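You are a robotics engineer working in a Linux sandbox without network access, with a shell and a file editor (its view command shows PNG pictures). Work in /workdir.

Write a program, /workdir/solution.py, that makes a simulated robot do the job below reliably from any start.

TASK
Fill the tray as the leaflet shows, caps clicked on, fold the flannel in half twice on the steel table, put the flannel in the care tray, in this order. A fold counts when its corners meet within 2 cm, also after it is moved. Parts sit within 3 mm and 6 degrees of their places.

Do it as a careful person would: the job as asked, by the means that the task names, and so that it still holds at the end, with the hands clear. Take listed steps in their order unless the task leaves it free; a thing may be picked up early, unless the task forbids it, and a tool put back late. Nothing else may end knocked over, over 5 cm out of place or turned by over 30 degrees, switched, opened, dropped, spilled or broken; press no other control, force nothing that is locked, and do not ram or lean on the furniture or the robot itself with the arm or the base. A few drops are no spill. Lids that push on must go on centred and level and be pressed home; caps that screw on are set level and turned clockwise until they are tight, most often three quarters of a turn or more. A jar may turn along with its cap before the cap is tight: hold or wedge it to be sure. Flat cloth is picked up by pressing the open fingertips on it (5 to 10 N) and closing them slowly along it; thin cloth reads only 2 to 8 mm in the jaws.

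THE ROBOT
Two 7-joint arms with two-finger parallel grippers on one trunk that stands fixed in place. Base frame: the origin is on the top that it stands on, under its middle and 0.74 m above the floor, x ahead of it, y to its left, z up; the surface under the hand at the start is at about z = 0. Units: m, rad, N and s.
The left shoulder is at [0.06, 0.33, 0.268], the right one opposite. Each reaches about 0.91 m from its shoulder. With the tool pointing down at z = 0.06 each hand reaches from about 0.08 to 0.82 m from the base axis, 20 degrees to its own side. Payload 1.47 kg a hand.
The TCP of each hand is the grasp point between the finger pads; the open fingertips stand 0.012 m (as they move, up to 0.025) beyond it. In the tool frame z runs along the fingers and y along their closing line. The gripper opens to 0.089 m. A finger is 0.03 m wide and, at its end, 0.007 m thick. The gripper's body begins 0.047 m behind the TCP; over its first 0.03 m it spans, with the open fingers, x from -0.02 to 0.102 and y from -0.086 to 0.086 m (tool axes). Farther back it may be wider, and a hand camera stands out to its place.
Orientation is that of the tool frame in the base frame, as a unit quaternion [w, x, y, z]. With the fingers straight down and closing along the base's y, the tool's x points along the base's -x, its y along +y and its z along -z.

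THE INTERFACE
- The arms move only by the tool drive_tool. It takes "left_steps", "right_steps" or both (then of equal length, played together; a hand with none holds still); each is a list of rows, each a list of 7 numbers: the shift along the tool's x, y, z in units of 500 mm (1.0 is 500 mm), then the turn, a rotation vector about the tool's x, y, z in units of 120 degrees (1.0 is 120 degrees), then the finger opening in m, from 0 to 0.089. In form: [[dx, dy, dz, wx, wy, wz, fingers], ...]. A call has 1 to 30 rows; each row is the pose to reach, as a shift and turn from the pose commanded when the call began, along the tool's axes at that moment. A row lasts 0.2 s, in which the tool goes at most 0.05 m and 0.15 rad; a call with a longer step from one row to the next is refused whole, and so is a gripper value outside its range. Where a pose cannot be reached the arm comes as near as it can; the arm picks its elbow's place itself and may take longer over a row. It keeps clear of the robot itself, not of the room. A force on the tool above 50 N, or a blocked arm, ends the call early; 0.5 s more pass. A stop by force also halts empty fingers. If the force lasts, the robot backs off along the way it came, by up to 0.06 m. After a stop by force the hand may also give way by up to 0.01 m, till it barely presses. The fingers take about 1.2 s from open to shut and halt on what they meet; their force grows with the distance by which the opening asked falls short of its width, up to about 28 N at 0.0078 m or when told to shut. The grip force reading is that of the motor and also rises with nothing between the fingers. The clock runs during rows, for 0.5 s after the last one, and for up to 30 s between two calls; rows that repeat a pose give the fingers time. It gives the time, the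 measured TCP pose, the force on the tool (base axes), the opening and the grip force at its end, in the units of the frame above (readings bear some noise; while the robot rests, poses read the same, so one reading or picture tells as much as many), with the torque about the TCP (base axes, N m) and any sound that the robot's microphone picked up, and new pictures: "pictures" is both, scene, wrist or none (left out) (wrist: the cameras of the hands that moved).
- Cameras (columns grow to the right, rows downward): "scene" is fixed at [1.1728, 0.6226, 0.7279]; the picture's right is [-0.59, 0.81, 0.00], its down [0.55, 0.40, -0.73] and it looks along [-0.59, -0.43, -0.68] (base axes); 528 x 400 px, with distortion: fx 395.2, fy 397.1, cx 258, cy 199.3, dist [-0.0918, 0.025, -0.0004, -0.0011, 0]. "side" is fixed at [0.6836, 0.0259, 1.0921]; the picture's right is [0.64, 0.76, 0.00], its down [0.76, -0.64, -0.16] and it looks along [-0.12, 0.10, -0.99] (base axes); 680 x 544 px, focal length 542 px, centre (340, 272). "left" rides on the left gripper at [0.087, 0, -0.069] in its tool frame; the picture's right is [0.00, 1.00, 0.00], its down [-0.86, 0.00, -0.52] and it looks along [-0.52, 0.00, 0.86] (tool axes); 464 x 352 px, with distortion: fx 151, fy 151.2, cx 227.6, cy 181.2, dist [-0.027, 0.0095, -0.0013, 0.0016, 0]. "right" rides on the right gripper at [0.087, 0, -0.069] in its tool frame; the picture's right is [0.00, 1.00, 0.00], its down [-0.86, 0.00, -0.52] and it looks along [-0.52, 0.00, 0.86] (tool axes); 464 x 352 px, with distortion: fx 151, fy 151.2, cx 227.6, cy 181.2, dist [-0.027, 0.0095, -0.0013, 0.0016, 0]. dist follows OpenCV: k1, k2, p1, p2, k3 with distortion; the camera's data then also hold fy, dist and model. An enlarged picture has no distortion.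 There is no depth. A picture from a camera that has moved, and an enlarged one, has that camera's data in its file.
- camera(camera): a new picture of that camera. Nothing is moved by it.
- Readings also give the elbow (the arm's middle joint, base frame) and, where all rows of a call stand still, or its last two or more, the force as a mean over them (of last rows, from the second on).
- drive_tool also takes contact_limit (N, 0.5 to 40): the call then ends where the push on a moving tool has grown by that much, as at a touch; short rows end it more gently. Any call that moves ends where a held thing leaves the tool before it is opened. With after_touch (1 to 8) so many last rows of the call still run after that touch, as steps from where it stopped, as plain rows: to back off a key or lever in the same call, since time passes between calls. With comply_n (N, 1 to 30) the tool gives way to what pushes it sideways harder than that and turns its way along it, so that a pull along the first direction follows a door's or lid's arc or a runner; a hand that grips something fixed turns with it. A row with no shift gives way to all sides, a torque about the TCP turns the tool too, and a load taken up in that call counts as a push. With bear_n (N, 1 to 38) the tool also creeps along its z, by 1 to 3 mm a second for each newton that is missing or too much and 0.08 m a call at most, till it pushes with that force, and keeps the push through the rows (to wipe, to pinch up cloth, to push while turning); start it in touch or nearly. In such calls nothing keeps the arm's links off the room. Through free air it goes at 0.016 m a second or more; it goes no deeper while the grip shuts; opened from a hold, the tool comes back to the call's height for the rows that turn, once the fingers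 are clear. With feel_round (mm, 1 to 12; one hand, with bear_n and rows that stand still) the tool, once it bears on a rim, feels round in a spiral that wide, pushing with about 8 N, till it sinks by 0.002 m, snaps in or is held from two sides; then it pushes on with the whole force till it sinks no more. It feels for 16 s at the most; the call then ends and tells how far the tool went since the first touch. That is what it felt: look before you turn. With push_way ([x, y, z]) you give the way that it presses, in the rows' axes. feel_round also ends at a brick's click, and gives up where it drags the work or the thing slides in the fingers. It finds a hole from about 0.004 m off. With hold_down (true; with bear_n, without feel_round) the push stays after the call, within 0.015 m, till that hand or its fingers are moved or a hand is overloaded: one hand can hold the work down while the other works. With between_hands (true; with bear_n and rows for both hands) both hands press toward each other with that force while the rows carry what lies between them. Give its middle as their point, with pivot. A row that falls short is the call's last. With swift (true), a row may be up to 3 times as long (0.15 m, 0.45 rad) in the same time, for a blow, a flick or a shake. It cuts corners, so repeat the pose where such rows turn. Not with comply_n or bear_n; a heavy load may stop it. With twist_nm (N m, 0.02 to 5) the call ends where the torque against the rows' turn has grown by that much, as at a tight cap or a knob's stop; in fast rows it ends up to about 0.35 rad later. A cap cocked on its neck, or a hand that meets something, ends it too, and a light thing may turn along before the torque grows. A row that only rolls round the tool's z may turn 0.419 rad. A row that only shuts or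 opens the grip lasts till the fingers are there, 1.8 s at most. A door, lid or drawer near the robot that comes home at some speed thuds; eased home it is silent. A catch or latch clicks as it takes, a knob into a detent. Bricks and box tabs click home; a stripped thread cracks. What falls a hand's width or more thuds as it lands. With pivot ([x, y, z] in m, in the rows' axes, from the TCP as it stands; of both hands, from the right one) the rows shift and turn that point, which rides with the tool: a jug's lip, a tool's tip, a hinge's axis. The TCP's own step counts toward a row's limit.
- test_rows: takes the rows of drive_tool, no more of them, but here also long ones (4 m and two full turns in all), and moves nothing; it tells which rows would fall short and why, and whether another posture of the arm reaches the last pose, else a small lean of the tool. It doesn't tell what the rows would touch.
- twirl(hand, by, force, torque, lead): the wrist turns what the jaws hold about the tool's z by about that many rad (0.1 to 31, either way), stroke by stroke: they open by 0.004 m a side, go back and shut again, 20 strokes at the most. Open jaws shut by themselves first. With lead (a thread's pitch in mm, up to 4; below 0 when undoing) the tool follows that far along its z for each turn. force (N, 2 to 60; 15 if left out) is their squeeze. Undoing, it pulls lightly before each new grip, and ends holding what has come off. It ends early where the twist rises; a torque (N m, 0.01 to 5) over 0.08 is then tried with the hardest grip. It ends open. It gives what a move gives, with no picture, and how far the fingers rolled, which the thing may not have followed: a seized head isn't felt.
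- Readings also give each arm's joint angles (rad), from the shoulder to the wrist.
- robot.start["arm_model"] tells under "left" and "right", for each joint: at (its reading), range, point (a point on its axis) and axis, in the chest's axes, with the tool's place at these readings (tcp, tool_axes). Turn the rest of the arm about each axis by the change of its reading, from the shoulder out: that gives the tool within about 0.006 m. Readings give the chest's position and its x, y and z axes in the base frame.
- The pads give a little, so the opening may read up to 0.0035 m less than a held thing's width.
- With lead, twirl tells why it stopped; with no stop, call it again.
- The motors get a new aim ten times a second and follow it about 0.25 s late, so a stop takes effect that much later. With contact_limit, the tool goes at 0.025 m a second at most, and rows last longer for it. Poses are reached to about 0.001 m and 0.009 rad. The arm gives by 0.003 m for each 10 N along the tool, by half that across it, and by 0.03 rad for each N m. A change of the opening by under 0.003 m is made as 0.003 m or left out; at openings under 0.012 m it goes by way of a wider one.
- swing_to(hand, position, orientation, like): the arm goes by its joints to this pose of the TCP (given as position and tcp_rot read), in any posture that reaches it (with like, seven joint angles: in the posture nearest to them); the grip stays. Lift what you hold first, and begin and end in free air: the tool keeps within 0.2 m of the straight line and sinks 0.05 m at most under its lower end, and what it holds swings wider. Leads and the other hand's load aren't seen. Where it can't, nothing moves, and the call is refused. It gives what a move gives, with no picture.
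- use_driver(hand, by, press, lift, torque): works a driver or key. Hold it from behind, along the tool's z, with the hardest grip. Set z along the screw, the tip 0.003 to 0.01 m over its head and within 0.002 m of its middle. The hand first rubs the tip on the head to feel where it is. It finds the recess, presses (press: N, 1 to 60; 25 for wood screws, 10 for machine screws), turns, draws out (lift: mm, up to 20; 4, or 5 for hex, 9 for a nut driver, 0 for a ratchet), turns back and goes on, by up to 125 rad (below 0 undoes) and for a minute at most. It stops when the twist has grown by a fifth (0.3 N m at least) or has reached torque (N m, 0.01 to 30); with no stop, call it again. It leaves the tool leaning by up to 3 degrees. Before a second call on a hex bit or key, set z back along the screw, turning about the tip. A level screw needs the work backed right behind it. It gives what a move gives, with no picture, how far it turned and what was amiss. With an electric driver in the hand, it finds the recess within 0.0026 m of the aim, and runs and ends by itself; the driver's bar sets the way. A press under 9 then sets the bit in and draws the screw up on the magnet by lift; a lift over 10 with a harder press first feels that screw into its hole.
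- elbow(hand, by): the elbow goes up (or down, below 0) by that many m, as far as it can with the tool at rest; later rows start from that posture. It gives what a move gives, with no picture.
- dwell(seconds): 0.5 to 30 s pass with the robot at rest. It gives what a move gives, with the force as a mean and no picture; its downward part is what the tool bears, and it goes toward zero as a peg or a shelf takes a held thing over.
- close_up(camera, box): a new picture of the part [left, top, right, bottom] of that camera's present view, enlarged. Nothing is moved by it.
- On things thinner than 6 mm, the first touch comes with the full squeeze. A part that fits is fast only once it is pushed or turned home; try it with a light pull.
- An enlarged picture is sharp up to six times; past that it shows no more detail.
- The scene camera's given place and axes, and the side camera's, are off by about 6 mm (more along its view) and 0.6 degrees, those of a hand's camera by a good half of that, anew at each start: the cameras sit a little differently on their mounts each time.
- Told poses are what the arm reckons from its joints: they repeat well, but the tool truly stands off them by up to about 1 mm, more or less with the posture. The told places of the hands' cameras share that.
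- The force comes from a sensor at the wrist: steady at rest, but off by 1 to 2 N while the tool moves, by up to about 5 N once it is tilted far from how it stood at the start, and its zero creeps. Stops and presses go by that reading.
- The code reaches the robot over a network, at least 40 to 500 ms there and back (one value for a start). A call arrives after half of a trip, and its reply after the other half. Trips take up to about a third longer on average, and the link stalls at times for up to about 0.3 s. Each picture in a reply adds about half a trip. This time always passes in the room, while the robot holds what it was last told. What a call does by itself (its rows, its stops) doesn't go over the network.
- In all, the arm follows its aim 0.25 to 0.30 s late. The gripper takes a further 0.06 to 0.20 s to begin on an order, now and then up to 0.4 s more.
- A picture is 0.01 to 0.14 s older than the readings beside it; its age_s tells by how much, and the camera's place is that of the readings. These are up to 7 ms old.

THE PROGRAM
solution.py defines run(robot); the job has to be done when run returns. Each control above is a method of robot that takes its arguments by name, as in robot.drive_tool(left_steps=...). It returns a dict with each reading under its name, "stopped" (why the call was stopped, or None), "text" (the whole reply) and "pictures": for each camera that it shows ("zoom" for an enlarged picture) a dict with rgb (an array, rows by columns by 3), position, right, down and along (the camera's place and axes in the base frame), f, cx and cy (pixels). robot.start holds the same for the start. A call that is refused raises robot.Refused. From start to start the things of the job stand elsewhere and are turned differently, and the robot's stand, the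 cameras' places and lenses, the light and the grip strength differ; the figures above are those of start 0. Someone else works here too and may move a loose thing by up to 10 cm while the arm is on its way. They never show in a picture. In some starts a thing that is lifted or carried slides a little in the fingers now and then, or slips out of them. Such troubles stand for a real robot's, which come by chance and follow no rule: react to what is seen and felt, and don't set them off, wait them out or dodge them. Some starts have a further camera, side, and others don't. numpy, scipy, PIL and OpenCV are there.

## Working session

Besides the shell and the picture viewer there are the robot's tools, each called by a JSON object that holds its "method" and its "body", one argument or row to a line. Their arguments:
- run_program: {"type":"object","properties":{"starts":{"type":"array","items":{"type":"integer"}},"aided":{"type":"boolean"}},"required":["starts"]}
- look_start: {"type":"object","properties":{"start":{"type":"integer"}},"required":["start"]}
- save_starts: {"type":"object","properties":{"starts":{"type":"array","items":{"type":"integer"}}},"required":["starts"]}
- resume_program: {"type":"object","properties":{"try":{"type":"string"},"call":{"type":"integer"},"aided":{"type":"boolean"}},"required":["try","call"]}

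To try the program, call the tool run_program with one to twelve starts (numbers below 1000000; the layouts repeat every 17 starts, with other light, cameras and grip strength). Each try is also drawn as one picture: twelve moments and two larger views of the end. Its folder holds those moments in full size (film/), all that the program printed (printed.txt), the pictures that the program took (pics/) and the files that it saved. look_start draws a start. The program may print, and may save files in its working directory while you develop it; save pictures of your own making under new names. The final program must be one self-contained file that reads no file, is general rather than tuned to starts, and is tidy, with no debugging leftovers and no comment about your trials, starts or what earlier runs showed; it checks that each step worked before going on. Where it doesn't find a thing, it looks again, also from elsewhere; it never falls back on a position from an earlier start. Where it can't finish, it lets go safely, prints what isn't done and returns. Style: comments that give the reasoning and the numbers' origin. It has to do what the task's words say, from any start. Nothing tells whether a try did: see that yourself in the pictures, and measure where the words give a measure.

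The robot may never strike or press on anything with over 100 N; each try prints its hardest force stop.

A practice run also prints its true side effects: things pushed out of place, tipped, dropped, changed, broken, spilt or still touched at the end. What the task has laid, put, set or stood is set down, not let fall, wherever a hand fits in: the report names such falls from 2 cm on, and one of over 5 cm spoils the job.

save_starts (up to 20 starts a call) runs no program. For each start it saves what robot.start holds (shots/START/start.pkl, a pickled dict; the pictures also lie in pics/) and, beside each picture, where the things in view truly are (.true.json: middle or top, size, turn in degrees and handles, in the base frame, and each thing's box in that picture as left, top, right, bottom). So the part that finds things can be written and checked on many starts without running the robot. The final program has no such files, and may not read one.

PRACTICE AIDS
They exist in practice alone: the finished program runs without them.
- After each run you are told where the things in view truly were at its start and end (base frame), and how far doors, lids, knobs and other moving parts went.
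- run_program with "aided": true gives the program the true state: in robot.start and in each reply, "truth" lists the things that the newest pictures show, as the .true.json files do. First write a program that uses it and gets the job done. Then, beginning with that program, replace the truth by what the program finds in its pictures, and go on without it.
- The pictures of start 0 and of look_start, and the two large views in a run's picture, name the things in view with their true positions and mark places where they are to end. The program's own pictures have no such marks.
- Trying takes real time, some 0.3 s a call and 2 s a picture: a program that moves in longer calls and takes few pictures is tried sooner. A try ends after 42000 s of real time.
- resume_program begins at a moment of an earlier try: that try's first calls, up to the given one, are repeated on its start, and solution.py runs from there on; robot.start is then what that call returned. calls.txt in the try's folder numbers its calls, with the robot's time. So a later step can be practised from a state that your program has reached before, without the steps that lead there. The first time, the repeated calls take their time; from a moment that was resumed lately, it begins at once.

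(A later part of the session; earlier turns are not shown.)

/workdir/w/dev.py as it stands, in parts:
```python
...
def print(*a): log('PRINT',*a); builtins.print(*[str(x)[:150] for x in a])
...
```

{"method": "run_program", "body": {
  "starts": [920,921,922,923,924,925,926,927,928,929,930,931]
}}

```text
start 920: the program ran to its end; ended at 542 s after 290 calls; force stops 0; side effects: none; picture: runs/031_start920/film.png
truly, at the start (base frame, m): antiseptic spray bottle middle [0.715, 0.514, 0.042], turned 46.0 degrees; mouth drops bottle middle [0.543, 0.5, 0.036], turned 46.0 degrees; wound gel jar middle [0.57, 0.446, 0.026], turned 104.0 degrees; wound powder shaker middle [0.834, 0.405, 0.033], turned 36.0 degrees; swab tube middle [0.625, 0.37, 0.038], turned 36.0 degrees; orange cap middle [0.676, 0.386, 0.013], turned 70.0 degrees; blue cap middle [0.726, 0.344, 0.012], turned -106.0 degrees; white cap middle [0.639, 0.123, 0.008], turned 57.0 degrees; yellow cap middle [0.578, 0.025, 0.009], turned 6.0 degrees; red cap middle [0.716, 0.232, 0.01], turned -109.0 degrees; flannel middle [0.32, -0.075, 0.019], its own corners [[0.244, -0.137, 0.003], [0.302, -0.046, 0.003], [0.379, 0.071, 0.032], [0.381, -0.187, 0.003]], 38% lying open; steel table top [0.322, 0.244, 0.0], turned 45.0 degrees; care tray inside top [0.448, 0.21, 0.004], turned 144.0 degrees; leaflet middle [0.369, 0.562, 0.133], turned 46.0 degrees; care tray middle [0.464, 0.232, 0.017], turned 144.0 degrees
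truly, at the end (base frame, m): antiseptic spray bottle middle [0.606, 0.263, 0.054], turned 9.0 degrees; mouth drops bottle middle [0.568, 0.291, 0.048], turned 35.0 degrees; wound gel jar middle [0.53, 0.319, 0.038], turned 124.0 degrees; wound powder shaker middle [0.488, 0.349, 0.045], turned -2.0 degrees; swab tube middle [0.451, 0.377, 0.05], turned 103.0 degrees; orange cap middle [0.606, 0.263, 0.091], turned 73.0 degrees; blue cap middle [0.568, 0.291, 0.08], turned -133.0 degrees; white cap middle [0.53, 0.319, 0.064], turned 70.0 degrees; yellow cap middle [0.488, 0.349, 0.077], turned 8.0 degrees; red cap middle [0.451, 0.377, 0.086], turned -114.0 degrees; flannel middle [0.454, 0.216, 0.018], its own corners [[0.468, 0.124, 0.014], [0.464, 0.117, 0.02], [0.463, 0.12, 0.027], [0.473, 0.119, 0.007]], 26% lying open; steel table top [0.322, 0.244, 0.0], turned 45.0 degrees; care tray inside top [0.449, 0.21, 0.004], turned 144.0 degrees; care tray middle [0.465, 0.232, 0.017], turned 144.0 degrees; leaflet middle [0.369, 0.562, 0.133], turned 46.0 degrees
Done: the tray is filled and the folded flannel lies in it.

start 921: the program ran to its end; ended at 528 s after 295 calls; force stops 0; side effects: none; picture: runs/031_start921/film.png
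truly, at the start (base frame, m): antiseptic spray bottle middle [0.777, 0.538, 0.042], turned 136.0 degrees; mouth drops bottle middle [0.68, 0.198, 0.036], turned -47.0 degrees; wound gel jar middle [0.798, 0.446, 0.026], turned 117.0 degrees; wound powder shaker middle [0.591, 0.531, 0.033], turned 11.0 degrees; swab tube middle [0.713, 0.44, 0.038], turned -55.0 degrees; orange cap middle [0.413, 0.036, 0.013], turned -50.0 degrees; blue cap middle [0.492, 0.111, 0.012], turned -95.0 degrees; white cap middle [0.32, 0.167, 0.008], turned -136.0 degrees; yellow cap middle [0.531, 0.018, 0.009], turned -37.0 degrees; red cap middle [0.58, 0.041, 0.01], turned -87.0 degrees; flannel middle [0.258, 0.002, 0.02], its own corners [[0.194, -0.067, 0.003], [0.243, 0.028, 0.003], [0.295, 0.145, 0.003], [0.33, -0.096, 0.003]], 35% lying open; steel table top [0.322, 0.244, 0.0], turned 45.0 degrees; care tray inside top [0.513, 0.336, 0.004], turned 45.0 degrees; leaflet middle [0.297, 0.515, 0.133], turned 57.0 degrees; care tray middle [0.532, 0.316, 0.017], turned 45.0 degrees
truly, at the end (base frame, m): antiseptic spray bottle middle [0.544, 0.173, 0.054], turned 137.0 degrees; mouth drops bottle middle [0.576, 0.206, 0.048], turned -8.0 degrees; wound gel jar middle [0.611, 0.24, 0.038], turned 139.0 degrees; wound powder shaker middle [0.647, 0.277, 0.045], turned 13.0 degrees; swab tube middle [0.679, 0.309, 0.05], turned -32.0 degrees; orange cap middle [0.544, 0.173, 0.091], turned -23.0 degrees; blue cap middle [0.576, 0.206, 0.08], turned -117.0 degrees; white cap middle [0.611, 0.24, 0.064], turned -138.0 degrees; yellow cap middle [0.647, 0.277, 0.077], turned -39.0 degrees; red cap middle [0.679, 0.309, 0.086], turned -94.0 degrees; flannel middle [0.512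, 0.346, 0.017], its own corners [[0.512, 0.25, 0.013], [0.508, 0.25, 0.019], [0.515, 0.251, 0.029], [0.514, 0.245, 0.007]], 25% lying open; steel table top [0.322, 0.244, 0.0], turned 45.0 degrees; care tray inside top [0.514, 0.336, 0.004], turned 45.0 degrees; care tray middle [0.533, 0.316, 0.017], turned 45.0 degrees; leaflet middle [0.297, 0.515, 0.133], turned 57.0 degrees
Done: the tray is filled and the folded flannel lies in it.

start 922: the program ran to its end; ended at 808 s after 447 calls; force stops 0; side effects: none; picture: runs/031_start922/film.png
truly, at the start (base frame, m): antiseptic spray bottle middle [0.654, 0.381, 0.042], turned -170.0 degrees; mouth drops bottle middle [0.612, 0.446, 0.036], turned 174.0 degrees; wound gel jar middle [0.701, 0.441, 0.026], turned -107.0 degrees; wound powder shaker middle [0.617, 0.532, 0.033], turned 58.0 degrees; swab tube middle [0.578, 0.479, 0.038], turned -44.0 degrees; orange cap middle [0.796, 0.34, 0.013], turned -163.0 degrees; blue cap middle [0.714, 0.309, 0.012], turned -176.0 degrees; white cap middle [0.485, 0.049, 0.008], turned 106.0 degrees; yellow cap middle [0.423, -0.033, 0.009], turned -14.0 degrees; red cap middle [0.72, 0.103, 0.01], turned 123.0 degrees; flannel middle [0.285, -0.106, 0.022], its own corners [[0.239, -0.182, 0.003], [0.277, -0.087, 0.002], [0.265, 0.036, 0.011], [0.352, -0.206, 0.016]], 24% lying open; steel table top [0.322, 0.173, 0.0], turned 45.0 degrees; care tray inside top [0.513, 0.265, 0.004], turned 45.0 degrees; leaflet middle [0.365, 0.489, 0.133], turned 47.0 degrees; care tray middle [0.532, 0.246, 0.017], turned 45.0 degrees
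truly, at the end (base frame, m): antiseptic spray bottle middle [0.546, 0.101, 0.054], turned -168.0 degrees; mouth drops bottle middle [0.578, 0.134, 0.048], turned 171.0 degrees; wound gel jar middle [0.611, 0.169, 0.038], turned -77.0 degrees; wound powder shaker middle [0.648, 0.206, 0.045], turned 79.0 degrees; swab tube middle [0.68, 0.238, 0.05], turned -67.0 degrees; orange cap middle [0.546, 0.101, 0.091], turned -134.0 degrees; blue cap middle [0.578, 0.134, 0.08], turned -154.0 degrees; white cap middle [0.611, 0.169, 0.064], turned 102.0 degrees; yellow cap middle [0.648, 0.206, 0.077], turned -21.0 degrees; red cap middle [0.68, 0.238, 0.086], turned 175.0 degrees; flannel middle [0.513, 0.278, 0.017], its own corners [[0.511, 0.184, 0.019], [0.512, 0.182, 0.033], [0.514, 0.173, 0.009], [0.505, 0.185, 0.015]], 26% lying open; steel table top [0.322, 0.173, 0.0], turned 45.0 degrees; care tray inside top [0.514, 0.264, 0.004], turned 45.0 degrees; care tray middle [0.534, 0.244, 0.017], turned 45.0 degrees; leaflet middle [0.365, 0.489, 0.133], turned 47.0 degrees
Setback with the orange bottle: stopped in row 12 (left hand): the held thing left the tool; the commanded pose is now the measured one
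Setback with the yellow bottle: stopped in row 14 (left hand): the held thing left the tool; the commanded pose is now the measured one
Setback with the orange bottle: stopped in row 5 (left hand): the held thing left the tool; the commanded pose is now the measured one
Setback with the yellow bottle: stopped in row 5 (left hand): the held thing left the tool; the commanded pose is now the measured one
Done: the tray is filled and the folded flannel lies in it.

start 923: the program ran to its end; ended at 951 s after 412 calls; force stops 0; side effects: none; picture: runs/031_start923/film.png
truly, at the start (base frame, m): antiseptic spray bottle middle [0.703, 0.221, 0.042], turned -20.0 degrees; mouth drops bottle middle [0.761, 0.439, 0.036], turned 118.0 degrees; wound gel jar middle [0.733, 0.564, 0.026], turned -92.0 degrees; wound powder shaker middle [0.65, 0.479, 0.033], turned -52.0 degrees; swab tube middle [0.777, 0.341, 0.038], turned 111.0 degrees; orange cap middle [0.388, 0.077, 0.013], turned -143.0 degrees; blue cap middle [0.415, -0.09, 0.012], turned -15.0 degrees; white cap middle [0.466, 0.065, 0.008], turned 90.0 degrees; yellow cap middle [0.594, 0.133, 0.009], turned 27.0 degrees; red cap middle [0.539, 0.101, 0.01], turned -61.0 degrees; flannel middle [0.241, 0.012, 0.021], its own corners [[0.2, -0.064, 0.003], [0.23, 0.034, 0.003], [0.219, 0.155, 0.013], [0.316, -0.086, 0.011]], 25% lying open; steel table top [0.322, 0.244, 0.0], turned 45.0 degrees; care tray inside top [0.486, 0.281, 0.004], turned 135.0 degrees; leaflet middle [0.306, 0.561, 0.133], turned 39.0 degrees; care tray middle [0.505, 0.3, 0.017], turned 135.0 degrees
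truly, at the end (base frame, m): antiseptic spray bottle middle [0.65, 0.309, 0.054], turned -17.0 degrees; mouth drops bottle middle [0.618, 0.342, 0.048], turned 76.0 degrees; wound gel jar middle [0.584, 0.377, 0.038], turned -136.0 degrees; wound powder shaker middle [0.548, 0.413, 0.045], turned -81.0 degrees; swab tube middle [0.515, 0.446, 0.05], turned 123.0 degrees; orange cap middle [0.65, 0.309, 0.091], turned -143.0 degrees; blue cap middle [0.618, 0.342, 0.08], turned -3.0 degrees; white cap middle [0.584, 0.377, 0.064], turned 128.0 degrees; yellow cap middle [0.548, 0.413, 0.077], turned 37.0 degrees; red cap middle [0.515, 0.446, 0.086], turned -71.0 degrees; flannel middle [0.487, 0.289, 0.018], its own corners [[0.497, 0.191, 0.017], [0.482, 0.196, 0.018], [0.488, 0.193, 0.025], [0.497, 0.187, 0.007]], 26% lying open; steel table top [0.322, 0.244, 0.0], turned 45.0 degrees; care tray inside top [0.487, 0.281, 0.004], turned 134.0 degrees; care tray middle [0.506, 0.301, 0.017], turned 134.0 degrees; leaflet middle [0.306, 0.561, 0.133], turned 39.0 degrees
Done: the tray is filled and the folded flannel lies in it.

start 924: the program ran to its end; ended at 2346 s after 1007 calls; force stops 0; side effects: none; picture: runs/031_start924/film.png
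truly, at the start (base frame, m): antiseptic spray bottle middle [0.764, 0.228, 0.042], turned -13.0 degrees; mouth drops bottle middle [0.722, 0.327, 0.036], turned -16.0 degrees; wound gel jar middle [0.769, 0.447, 0.026], turned -83.0 degrees; wound powder shaker middle [0.594, 0.497, 0.033], turned -15.0 degrees; swab tube middle [0.609, 0.418, 0.038], turned -113.0 degrees; orange cap middle [0.73, 0.12, 0.013], turned -28.0 degrees; blue cap middle [0.44, -0.147, 0.012], turned 11.0 degrees; white cap middle [0.441, -0.06, 0.008], turned 113.0 degrees; yellow cap middle [0.473, 0.029, 0.009], turned -112.0 degrees; red cap middle [0.62, 0.063, 0.01], turned 145.0 degrees; flannel middle [0.274, -0.024, 0.017], its own corners [[0.236, -0.119, 0.003], [0.245, -0.015, 0.003], [0.244, 0.138, 0.003], [0.397, -0.085, 0.003]], 38% lying open; steel table top [0.322, 0.173, 0.0], turned 45.0 degrees; care tray inside top [0.513, 0.265, 0.004], turned 45.0 degrees; leaflet middle [0.34, 0.494, 0.133], turned 41.0 degrees; care tray middle [0.532, 0.246, 0.017], turned 45.0 degrees
truly, at the end (base frame, m): antiseptic spray bottle middle [0.543, 0.103, 0.054], turned -31.0 degrees; mouth drops bottle middle [0.576, 0.136, 0.048], turned 33.0 degrees; wound gel jar middle [0.609, 0.169, 0.038], turned -64.0 degrees; wound powder shaker middle [0.647, 0.206, 0.045], turned -28.0 degrees; swab tube middle [0.679, 0.238, 0.05], turned -91.0 degrees; orange cap middle [0.543, 0.103, 0.091], turned 14.0 degrees; blue cap middle [0.576, 0.136, 0.08], turned 91.0 degrees; white cap middle [0.609, 0.169, 0.064], turned 152.0 degrees; yellow cap middle [0.647, 0.206, 0.077], turned -133.0 degrees; red cap middle [0.679, 0.238, 0.086], turned -119.0 degrees; flannel middle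 [0.416, -0.095, 0.007], its own corners [[0.375, -0.245, 0.019], [0.554, -0.045, 0.014], [0.571, -0.032, 0.013], [0.378, -0.254, 0.003]], 51% lying open; steel table top [0.322, 0.173, 0.0], turned 45.0 degrees; care tray inside top [0.514, 0.266, 0.004], turned 45.0 degrees; care tray middle [0.533, 0.246, 0.017], turned 45.0 degrees
Setback with the flannel: stopped in row 16 (left hand): the held thing left the tool; the commanded pose is now the measured one
Stopped: the flannel does not come out neatly.  Not done: folding and stowing the flannel.

start 925: the program ran to its end; ended at 803 s after 350 calls; force stops 0; side effects: none; picture: runs/031_start925/film.png
truly, at the start (base frame, m): antiseptic spray bottle middle [0.727, 0.6, 0.042], turned 98.0 degrees; mouth drops bottle middle [0.706, 0.542, 0.036], turned -98.0 degrees; wound gel jar middle [0.64, 0.591, 0.026], turned -12.0 degrees; wound powder shaker middle [0.687, 0.462, 0.033], turned 59.0 degrees; swab tube middle [0.713, 0.381, 0.038], turned -52.0 degrees; orange cap middle [0.775, 0.337, 0.013], turned 172.0 degrees; blue cap middle [0.768, 0.469, 0.012], turned -34.0 degrees; white cap middle [0.612, 0.123, 0.008], turned 74.0 degrees; yellow cap middle [0.469, 0.099, 0.009], turned 139.0 degrees; red cap middle [0.783, 0.231, 0.01], turned -89.0 degrees; flannel middle [0.291, -0.065, 0.021], its own corners [[0.21, -0.12, 0.003], [0.289, -0.045, 0.003], [0.339, 0.069, 0.003], [0.278, -0.135, 0.019]], 24% lying open; steel table top [0.322, 0.244, 0.0], turned 45.0 degrees; care tray inside top [0.513, 0.336, 0.004], turned 45.0 degrees; leaflet middle [0.327, 0.528, 0.133], turned 34.0 degrees; care tray middle [0.532, 0.316, 0.017], turned 45.0 degrees
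truly, at the end (base frame, m): antiseptic spray bottle middle [0.544, 0.174, 0.054], turned 53.0 degrees; mouth drops bottle middle [0.577, 0.207, 0.048], turned -79.0 degrees; wound gel jar middle [0.61, 0.241, 0.038], turned -21.0 degrees; wound powder shaker middle [0.647, 0.277, 0.045], turned 67.0 degrees; swab tube middle [0.68, 0.309, 0.05], turned -22.0 degrees; orange cap middle [0.544, 0.174, 0.091], turned -162.0 degrees; blue cap middle [0.577, 0.207, 0.08], turned -8.0 degrees; white cap middle [0.61, 0.241, 0.064], turned 111.0 degrees; yellow cap middle [0.647, 0.277, 0.077], turned 153.0 degrees; red cap middle [0.68, 0.309, 0.086], turned -37.0 degrees; flannel middle [0.516, 0.347, 0.016], its own corners [[0.51, 0.251, 0.012], [0.51, 0.247, 0.017], [0.517, 0.255, 0.026], [0.515, 0.249, 0.007]], 26% lying open; steel table top [0.322, 0.244, 0.0], turned 45.0 degrees; care tray inside top [0.515, 0.337, 0.004], turned 45.0 degrees; care tray middle [0.534, 0.317, 0.017], turned 45.0 degrees; leaflet middle [0.327, 0.528, 0.133], turned 34.0 degrees
Setback with the red cap: it is not as it was seen
Done: the tray is filled and the folded flannel lies in it.

start 926: the program ran to its end; ended at 1790 s after 785 calls; force stops 0; side effects: none; picture: runs/031_start926/film.png
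truly, at the start (base frame, m): antiseptic spray bottle middle [0.569, 0.536, 0.042], turned -125.0 degrees; mouth drops bottle middle [0.751, 0.321, 0.036], turned 61.0 degrees; wound gel jar middle [0.773, 0.508, 0.026], turned -82.0 degrees; wound powder shaker middle [0.663, 0.479, 0.033], turned -168.0 degrees; swab tube middle [0.697, 0.212, 0.038], turned 7.0 degrees; orange cap middle [0.392, 0.085, 0.013], turned 64.0 degrees; blue cap middle [0.422, -0.138, 0.012], turned 24.0 degrees; white cap middle [0.651, 0.147, 0.008], turned 111.0 degrees; yellow cap middle [0.509, 0.101, 0.009], turned 115.0 degrees; red cap middle [0.332, 0.157, 0.01], turned 21.0 degrees; flannel middle [0.261, -0.042, 0.022], its own corners [[0.215, -0.115, 0.003], [0.252, -0.02, 0.002], [0.241, 0.098, 0.011], [0.328, -0.144, 0.015]], 24% lying open; steel table top [0.322, 0.244, 0.0], turned 45.0 degrees; care tray inside top [0.513, 0.336, 0.004], turned 45.0 degrees; leaflet middle [0.314, 0.529, 0.133], turned 55.0 degrees; care tray middle [0.532, 0.316, 0.017], turned 45.0 degrees
truly, at the end (base frame, m): antiseptic spray bottle middle [0.543, 0.173, 0.054], turned -97.0 degrees; mouth drops bottle middle [0.575, 0.206, 0.048], turned 103.0 degrees; wound gel jar middle [0.608, 0.24, 0.038], turned -100.0 degrees; wound powder shaker middle [0.646, 0.276, 0.045], turned -171.0 degrees; swab tube middle [0.678, 0.309, 0.05], turned 46.0 degrees; orange cap middle [0.543, 0.173, 0.091], turned 123.0 degrees; blue cap middle [0.575, 0.206, 0.08], turned 106.0 degrees; white cap middle [0.608, 0.24, 0.064], turned 148.0 degrees; yellow cap middle [0.646, 0.276, 0.077], turned 92.0 degrees; red cap middle [0.678, 0.309, 0.086], turned 86.0 degrees; flannel middle [0.515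, 0.35, 0.017], its own corners [[0.512, 0.25, 0.007], [0.505, 0.256, 0.013], [0.51, 0.255, 0.019], [0.522, 0.255, 0.02]], 25% lying open; steel table top [0.322, 0.244, 0.0], turned 45.0 degrees; care tray inside top [0.513, 0.336, 0.004], turned 45.0 degrees; care tray middle [0.532, 0.317, 0.017], turned 45.0 degrees; leaflet middle [0.314, 0.529, 0.133], turned 55.0 degrees
Setback with the white bottle: stopped in row 8 (left hand): the held thing left the tool; the commanded pose is now the measured one
Setback with the flannel: the fingers did not get it
Setback with the flannel: stopped in row 19 (right hand): the held thing left the tool; the commanded pose is now the measured one
Done: the tray is filled and the folded flannel lies in it.

start 927: the program ran to its end; ended at 988 s after 510 calls; force stops 0; side effects: none; picture: runs/031_start927/film.png
truly, at the start (base frame, m): antiseptic spray bottle middle [0.666, 0.515, 0.042], turned -40.0 degrees; mouth drops bottle middle [0.578, 0.498, 0.036], turned 65.0 degrees; wound gel jar middle [0.672, 0.221, 0.026], turned 85.0 degrees; wound powder shaker middle [0.735, 0.278, 0.033], turned 177.0 degrees; swab tube middle [0.624, 0.469, 0.038], turned -147.0 degrees; orange cap middle [0.439, 0.132, 0.013], turned 75.0 degrees; blue cap middle [0.363, 0.176, 0.012], turned -158.0 degrees; white cap middle [0.374, 0.024, 0.008], turned -153.0 degrees; yellow cap middle [0.507, 0.029, 0.009], turned 78.0 degrees; red cap middle [0.522, 0.127, 0.01], turned 139.0 degrees; flannel middle [0.215, -0.002, 0.018], its own corners [[0.187, -0.097, 0.003], [0.19, 0.025, 0.003], [0.178, 0.143, 0.003], [0.33, -0.053, 0.003]], 36% lying open; steel table top [0.286, 0.279, 0.0], turned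 45.0 degrees; care tray inside top [0.477, 0.371, 0.004], turned 45.0 degrees; leaflet middle [0.328, 0.55, 0.133], turned 42.0 degrees; care tray middle [0.497, 0.352, 0.017], turned 45.0 degrees
truly, at the end (base frame, m): antiseptic spray bottle middle [0.507, 0.208, 0.054], turned -3.0 degrees; mouth drops bottle middle [0.539, 0.241, 0.048], turned 25.0 degrees; wound gel jar middle [0.573, 0.274, 0.038], turned 101.0 degrees; wound powder shaker middle [0.61, 0.311, 0.045], turned 169.0 degrees; swab tube middle [0.643, 0.343, 0.05], turned 3.0 degrees; orange cap middle [0.507, 0.208, 0.091], turned 77.0 degrees; blue cap middle [0.539, 0.241, 0.08], turned -95.0 degrees; white cap middle [0.573, 0.274, 0.064], turned -129.0 degrees; yellow cap middle [0.61, 0.311, 0.077], turned 135.0 degrees; red cap middle [0.643, 0.343, 0.086], turned -136.0 degrees; flannel middle [0.482, 0.376, 0.016], its own corners [[0.479, 0.284, 0.031], [0.47, 0.29, 0.007], [0.467, 0.278, 0.011], [0.471, 0.277, 0.016]], 26% lying open; steel table top [0.286, 0.279, 0.0], turned 45.0 degrees; care tray inside top [0.477, 0.371, 0.004], turned 45.0 degrees; care tray middle [0.497, 0.352, 0.017], turned 45.0 degrees; leaflet middle [0.328, 0.55, 0.133], turned 42.0 degrees
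Done: the tray is filled and the folded flannel lies in it.

start 928: the program ran to its end; ended at 634 s after 333 calls; force stops 0; side effects: none; picture: runs/031_start928/film.png
truly, at the start (base frame, m): antiseptic spray bottle middle [0.627, 0.553, 0.042], turned -117.0 degrees; mouth drops bottle middle [0.703, 0.628, 0.036], turned 8.0 degrees; wound gel jar middle [0.652, 0.217, 0.026], turned -147.0 degrees; wound powder shaker middle [0.561, 0.575, 0.033], turned -147.0 degrees; swab tube middle [0.788, 0.435, 0.038], turned 132.0 degrees; orange cap middle [0.721, 0.3, 0.013], turned -31.0 degrees; blue cap middle [0.363, 0.027, 0.012], turned 54.0 degrees; white cap middle [0.41, -0.034, 0.008], turned 51.0 degrees; yellow cap middle [0.463, 0.021, 0.009], turned 76.0 degrees; red cap middle [0.356, 0.192, 0.01], turned -134.0 degrees; flannel middle [0.229, 0.049, 0.018], its own corners [[0.197, -0.051, 0.003], [0.202, 0.075, 0.003], [0.197, 0.201, 0.003], [0.34, -0.006, 0.003]], 36% lying open; steel table top [0.286, 0.279, 0.0], turned 45.0 degrees; care tray inside top [0.477, 0.371, 0.004], turned 45.0 degrees; leaflet middle [0.306, 0.585, 0.133], turned 37.0 degrees; care tray middle [0.497, 0.352, 0.017], turned 45.0 degrees
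truly, at the end (base frame, m): antiseptic spray bottle middle [0.509, 0.208, 0.054], turned -70.0 degrees; mouth drops bottle middle [0.541, 0.241, 0.048], turned 23.0 degrees; wound gel jar middle [0.575, 0.275, 0.038], turned -122.0 degrees; wound powder shaker middle [0.611, 0.312, 0.045], turned -151.0 degrees; swab tube middle [0.644, 0.345, 0.05], turned 149.0 degrees; orange cap middle [0.509, 0.208, 0.091], turned -9.0 degrees; blue cap middle [0.541, 0.241, 0.08], turned 88.0 degrees; white cap middle [0.575, 0.275, 0.064], turned 81.0 degrees; yellow cap middle [0.611, 0.312, 0.077], turned 136.0 degrees; red cap middle [0.644, 0.345, 0.086], turned -109.0 degrees; flannel middle [0.477, 0.383, 0.017], its own corners [[0.477, 0.283, 0.013], [0.479, 0.286, 0.019], [0.47, 0.292, 0.028], [0.475, 0.282, 0.008]], 25% lying open; steel table top [0.286, 0.279, 0.0], turned 45.0 degrees; care tray inside top [0.478, 0.371, 0.004], turned 45.0 degrees; care tray middle [0.498, 0.351, 0.017], turned 45.0 degrees; leaflet middle [0.306, 0.585, 0.133], turned 37.0 degrees
Setback with the yellow bottle: it is not as it was seen
Done: the tray is filled and the folded flannel lies in it.

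start 929: the program ran to its end; ended at 523 s after 302 calls; force stops 0; side effects: none; picture: runs/031_start929/film.png
truly, at the start (base frame, m): antiseptic spray bottle middle [0.652, 0.479, 0.042], turned 147.0 degrees; mouth drops bottle middle [0.752, 0.251, 0.036], turned 138.0 degrees; wound gel jar middle [0.694, 0.434, 0.026], turned -96.0 degrees; wound powder shaker middle [0.752, 0.53, 0.033], turned -78.0 degrees; swab tube middle [0.637, 0.137, 0.038], turned -159.0 degrees; orange cap middle [0.794, 0.36, 0.013], turned -122.0 degrees; blue cap middle [0.852, 0.43, 0.012], turned 37.0 degrees; white cap middle [0.721, 0.182, 0.008], turned -129.0 degrees; yellow cap middle [0.587, 0.098, 0.009], turned -64.0 degrees; red cap middle [0.342, 0.183, 0.01], turned 171.0 degrees; flannel middle [0.257, -0.015, 0.017], its own corners [[0.193, -0.089, 0.003], [0.235, 0.005, 0.003], [0.277, 0.136, 0.021], [0.339, -0.117, 0.003]], 38% lying open; steel table top [0.322, 0.244, 0.0], turned 45.0 degrees; care tray inside top [0.513, 0.336, 0.004], turned 45.0 degrees; leaflet middle [0.297, 0.518, 0.133], turned 58.0 degrees; care tray middle [0.532, 0.316, 0.017], turned 45.0 degrees
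truly, at the end (base frame, m): antiseptic spray bottle middle [0.544, 0.173, 0.054], turned -148.0 degrees; mouth drops bottle middle [0.576, 0.206, 0.048], turned -171.0 degrees; wound gel jar middle [0.61, 0.24, 0.038], turned -81.0 degrees; wound powder shaker middle [0.647, 0.277, 0.045], turned -75.0 degrees; swab tube middle [0.679, 0.31, 0.05], turned -112.0 degrees; orange cap middle [0.544, 0.173, 0.091], turned -97.0 degrees; blue cap middle [0.577, 0.206, 0.08], turned -90.0 degrees; white cap middle [0.61, 0.24, 0.064], turned -120.0 degrees; yellow cap middle [0.647, 0.277, 0.077], turned -90.0 degrees; red cap middle [0.679, 0.31, 0.086], turned 163.0 degrees; flannel middle [0.512, 0.348, 0.018], its own corners [[0.522, 0.256, 0.014], [0.506, 0.249, 0.019], [0.513, 0.252, 0.026], [0.512, 0.251, 0.007]], 26% lying open; steel table top [0.322, 0.244, 0.0], turned 45.0 degrees; care tray inside top [0.513, 0.336, 0.004], turned 45.0 degrees; care tray middle [0.533, 0.316, 0.017], turned 45.0 degrees; leaflet middle [0.297, 0.518, 0.133], turned 58.0 degrees
Done: the tray is filled and the folded flannel lies in it.

start 930: the program ran to its end; ended at 530 s after 302 calls; force stops 0; side effects: none; picture: runs/031_start930/film.png
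truly, at the start (base frame, m): antiseptic spray bottle middle [0.662, 0.192, 0.042], turned -55.0 degrees; mouth drops bottle middle [0.783, 0.526, 0.036], turned 175.0 degrees; wound gel jar middle [0.746, 0.248, 0.026], turned 41.0 degrees; wound powder shaker middle [0.703, 0.496, 0.033], turned 51.0 degrees; swab tube middle [0.742, 0.44, 0.038], turned 66.0 degrees; orange cap middle [0.712, 0.401, 0.013], turned -41.0 degrees; blue cap middle [0.79, 0.328, 0.012], turned -38.0 degrees; white cap middle [0.649, 0.118, 0.008], turned -142.0 degrees; yellow cap middle [0.485, 0.128, 0.009], turned -78.0 degrees; red cap middle [0.575, 0.119, 0.01], turned -66.0 degrees; flannel middle [0.323, -0.04, 0.018], its own corners [[0.292, -0.132, 0.003], [0.296, -0.014, 0.003], [0.292, 0.108, 0.003], [0.432, -0.098, 0.003]], 37% lying open; steel table top [0.322, 0.244, 0.0], turned 45.0 degrees; care tray inside top [0.513, 0.336, 0.004], turned 45.0 degrees; leaflet middle [0.323, 0.49, 0.133], turned 41.0 degrees; care tray middle [0.532, 0.316, 0.017], turned 45.0 degrees
truly, at the end (base frame, m): antiseptic spray bottle middle [0.543, 0.173, 0.054], turned -56.0 degrees; mouth drops bottle middle [0.576, 0.206, 0.048], turned -154.0 degrees; wound gel jar middle [0.609, 0.24, 0.038], turned 74.0 degrees; wound powder shaker middle [0.646, 0.277, 0.045], turned 77.0 degrees; swab tube middle [0.679, 0.309, 0.05], turned 90.0 degrees; orange cap middle [0.543, 0.173, 0.091], turned -24.0 degrees; blue cap middle [0.576, 0.206, 0.08], turned -1.0 degrees; white cap middle [0.609, 0.24, 0.064], turned -107.0 degrees; yellow cap middle [0.646, 0.277, 0.077], turned -77.0 degrees; red cap middle [0.679, 0.309, 0.086], turned 14.0 degrees; flannel middle [0.51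, 0.346, 0.017], its own corners [[0.5, 0.252, 0.013], [0.5, 0.254, 0.019], [0.51, 0.252, 0.029], [0.507, 0.242, 0.007]], 26% lying open; steel table top [0.322, 0.244, 0.0], turned 45.0 degrees; care tray inside top [0.513, 0.336, 0.004], turned 45.0 degrees; care tray middle [0.533, 0.316, 0.017], turned 45.0 degrees; leaflet middle [0.323, 0.49, 0.133], turned 41.0 degrees
Done: the tray is filled and the folded flannel lies in it.

start 931: the program ran to its end; ended at 579 s after 302 calls; force stops 0; side effects: none; picture: runs/031_start931/film.png
truly, at the start (base frame, m): antiseptic spray bottle middle [0.696, 0.526, 0.042], turned -22.0 degrees; mouth drops bottle middle [0.724, 0.464, 0.036], turned -36.0 degrees; wound gel jar middle [0.632, 0.393, 0.026], turned -178.0 degrees; wound powder shaker middle [0.739, 0.391, 0.033], turned 151.0 degrees; swab tube middle [0.708, 0.253, 0.038], turned -38.0 degrees; orange cap middle [0.664, 0.046, 0.013], turned 23.0 degrees; blue cap middle [0.749, 0.139, 0.012], turned -164.0 degrees; white cap middle [0.397, -0.198, 0.008], turned 26.0 degrees; yellow cap middle [0.451, -0.066, 0.009], turned 31.0 degrees; red cap middle [0.696, 0.08, 0.01], turned 135.0 degrees; flannel middle [0.253, -0.083, 0.017], its own corners [[0.167, -0.14, 0.003], [0.24, -0.061, 0.003], [0.328, 0.062, 0.003], [0.31, -0.202, 0.003]], 38% lying open; steel table top [0.322, 0.173, 0.0], turned 45.0 degrees; care tray inside top [0.517, 0.181, 0.004], turned -142.0 degrees; leaflet middle [0.376, 0.456, 0.133], turned 45.0 degrees; care tray middle [0.501, 0.203, 0.017], turned -142.0 degrees
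truly, at the end (base frame, m): antiseptic spray bottle middle [0.509, 0.347, 0.054], turned -26.0 degrees; mouth drops bottle middle [0.473, 0.318, 0.048], turned 21.0 degrees; wound gel jar middle [0.435, 0.289, 0.038], turned -17.0 degrees; wound powder shaker middle [0.394, 0.256, 0.045], turned 6.0 degrees; swab tube middle [0.357, 0.228, 0.05], turned 94.0 degrees; orange cap middle [0.509, 0.347, 0.091], turned 60.0 degrees; blue cap middle [0.473, 0.318, 0.08], turned -119.0 degrees; white cap middle [0.435, 0.289, 0.064], turned 92.0 degrees; yellow cap middle [0.394, 0.256, 0.077], turned 92.0 degrees; red cap middle [0.357, 0.228, 0.086], turned 139.0 degrees; flannel middle [0.53, 0.18, 0.018], its own corners [[0.514, 0.086, 0.013], [0.513, 0.089, 0.019], [0.516, 0.087, 0.026], [0.515, 0.078, 0.007]], 26% lying open; steel table top [0.322, 0.173, 0.0], turned 45.0 degrees; care tray inside top [0.518, 0.181, 0.004], turned -142.0 degrees; leaflet middle [0.376, 0.456, 0.133], turned 45.0 degrees; care tray middle [0.501, 0.203, 0.017], turned -142.0 degrees
Done: the tray is filled and the folded flannel lies in it.
```

```bash
cd /workdir; cmp solution.py w/sol_031.py.txt && echo "solution.py = file of run 031"
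python3 - <<'EOF'
import numpy as np
from scipy.spatial.distance import pdist
C={920:[[0.468,0.124,0.014],[0.464,0.117,0.02],[0.463,0.12,0.027],[0.473,0.119,0.007]],
921:[[0.512,0.25,0.013],[0.508,0.25,0.019],[0.515,0.251,0.029],[0.514,0.245,0.007]],
922:[[0.511,0.184,0.019],[0.512,0.182,0.033],[0.514,0.173,0.009],[0.505,0.185,0.015]],
923:[[0.497,0.191,0.017],[0.482,0.196,0.018],[0.488,0.193,0.025],[0.497,0.187,0.007]],
924:[[0.375,-0.245,0.019],[0.554,-0.045,0.014],[0.571,-0.032,0.013],[0.378,-0.254,0.003]],
925:[[0.51,0.251,0.012],[0.51,0.247,0.017],[0.517,0.255,0.026],[0.515,0.249,0.007]],
926:[[0.512,0.25,0.007],[0.505,0.256,0.013],[0.51,0.255,0.019],[0.522,0.255,0.02]],
927:[[0.479,0.284,0.031],[0.47,0.29,0.007],[0.467,0.278,0.011],[0.471,0.277,0.016]],
928:[[0.477,0.283,0.013],[0.479,0.286,0.019],[0.47,0.292,0.028],[0.475,0.282,0.008]],
929:[[0.522,0.256,0.014],[0.506,0.249,0.019],[0.513,0.252,0.026],[0.512,0.251,0.007]],
930:[[0.5,0.252,0.013],[0.5,0.254,0.019],[0.51,0.252,0.029],[0.507,0.242,0.007]],
931:[[0.514,0.086,0.013],[0.513,0.089,0.019],[0.516,0.087,0.026],[0.515,0.078,0.007]]}
for s,c in C.items():
    c=np.array(c); print(s,'xy',round(pdist(c[:,:2]).max()*1e3,1),'3d',round(pdist(c).max()*1e3,1))
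from PIL import Image
import glob
print(sorted(glob.glob('runs/031_start924/film/*')))
EOF
grep -n -i -E "open\(|pickle|imwrite|savez|truth|debug|trial|TODO|start [0-9]|run 0[0-9]" solution.py; grep -n "^import\|^from\|print(" solution.py; for s in 920 921 922 923 924 925 926 927 928 929 930 931; do echo $s $(grep -c snap runs/031_start$s/calls.txt) $(wc -l < runs/031_start$s/printed.txt); done
```

```text
solution.py = file of run 031
920 xy 10.0 3d 22.4
921 xy 7.8 3d 22.8
922 xy 15.0 3d 25.7
923 xy 17.5 3d 21.0
924 xy 294.2 3d 294.3
925 xy 10.6 3d 20.0
926 xy 17.0 3d 18.4
927 xy 13.4 3d 26.3
928 xy 11.4 3d 22.9
929 xy 17.5 3d 19.1
930 xy 13.9 3d 24.4
931 xy 11.2 3d 21.0
['runs/031_start924/film/00_0s.png', 'runs/031_start924/film/01_67s.png', 'runs/031_start924/film/02_115s.png', 'runs/031_start924/film/03_230s.png', 'runs/031_start924/film/04_354s.png', 'runs/031_start924/film/05_544s.png', 'runs/031_start924/film/06_753s.png', 'runs/031_start924/film/07_934s.png', 'runs/031_start924/film/08_1163s.png', 'runs/031_start924/film/09_1592s.png', 'runs/031_start924/film/10_1958s.png', 'runs/031_start924/film/11_2346s.png']
11:from contextlib import suppress
12:from dataclasses import dataclass, field, replace
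13:from functools import cached_property
14:from itertools import permutations
16:import cv2
17:import numpy as np
18:from scipy.ndimage import gaussian_filter, label, maximum_filter
19:from scipy.optimize import least_squares
20:from scipy.spatial import cKDTree
21:from scipy.spatial.distance import cdist
22:from scipy.spatial.transform import Rotation
1162:                print(f"Setback with the {part}: {trouble}")
1760:                print(f"Setback with the flannel: {trouble}")
2199:        print("Done: the tray is filled and the folded flannel lies in it.")
2203:        print(f"Stopped: {trouble}.  Not done: {', '.join(undone + ['folding and stowing the flannel'])}.")
920 0 1
921 0 1
922 0 5
923 0 1
924 0 2
925 0 2
926 0 4
927 0 1
928 0 2
929 0 1
930 0 1
931 0 1
```

View /workdir/runs/031_start924/film.png

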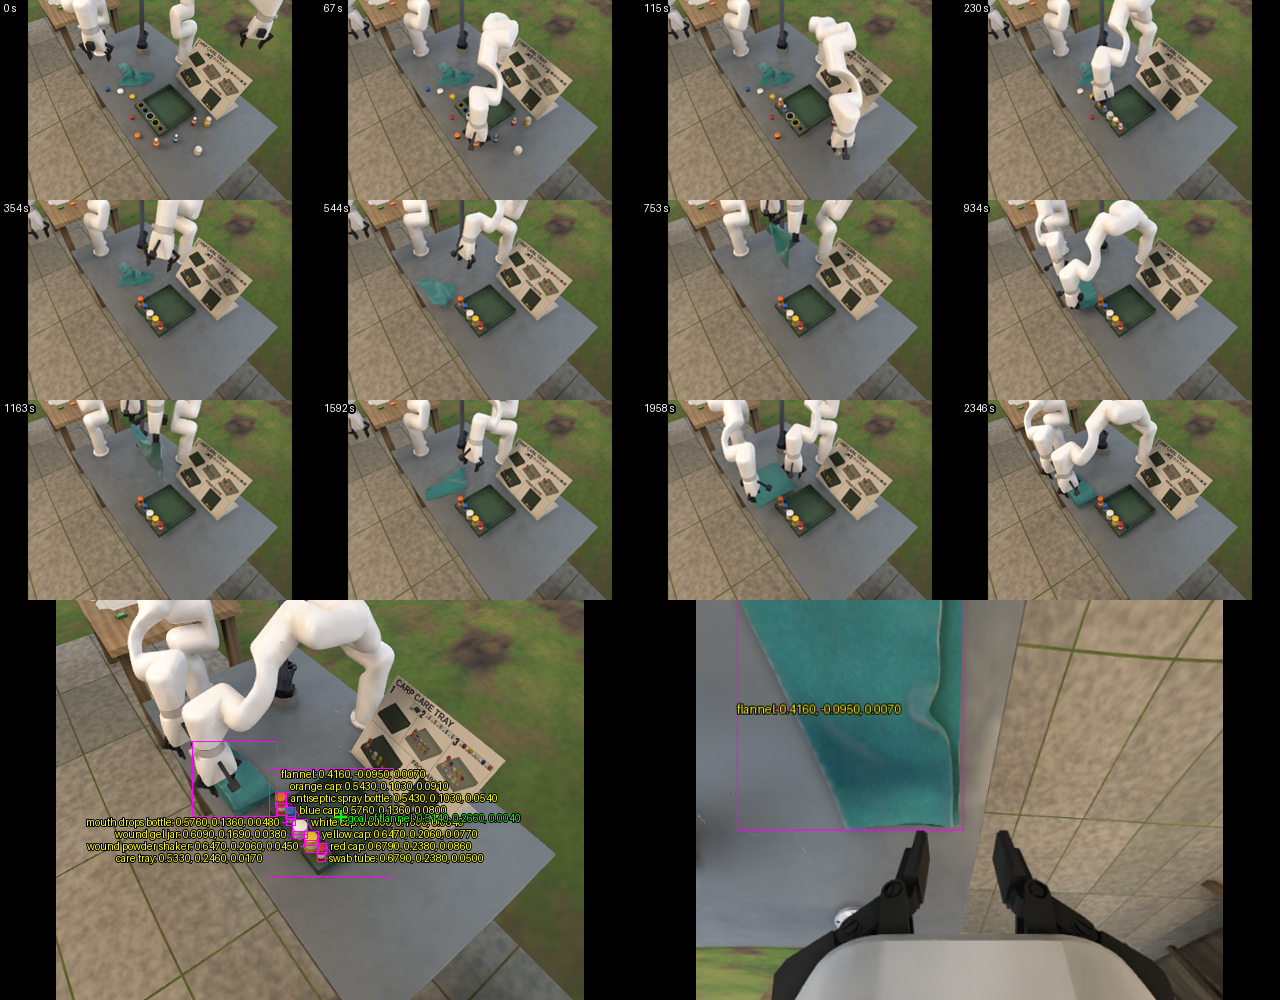

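View /workdir/runs/031_start922/film.png

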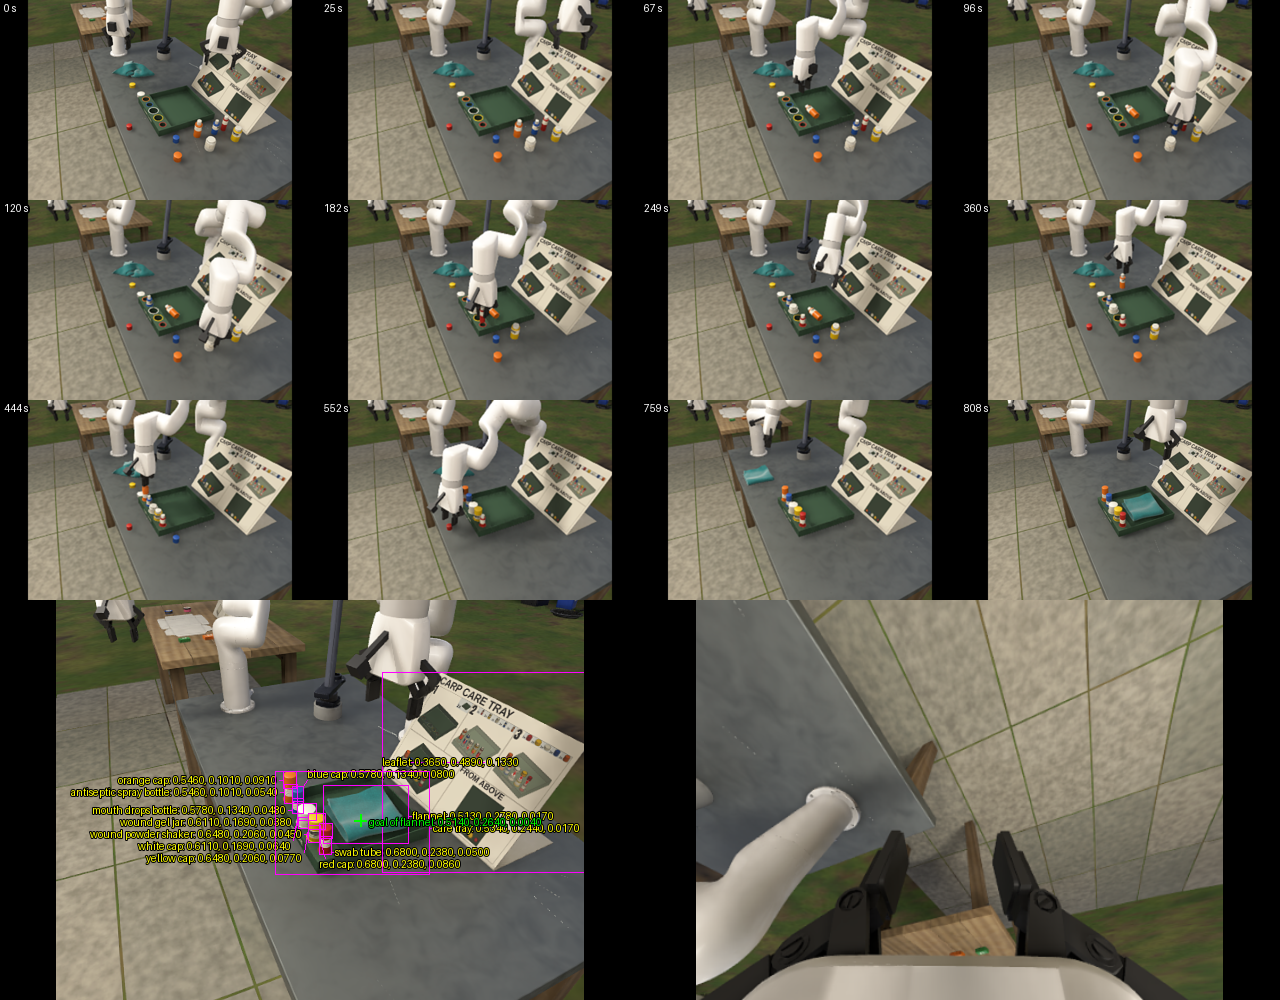

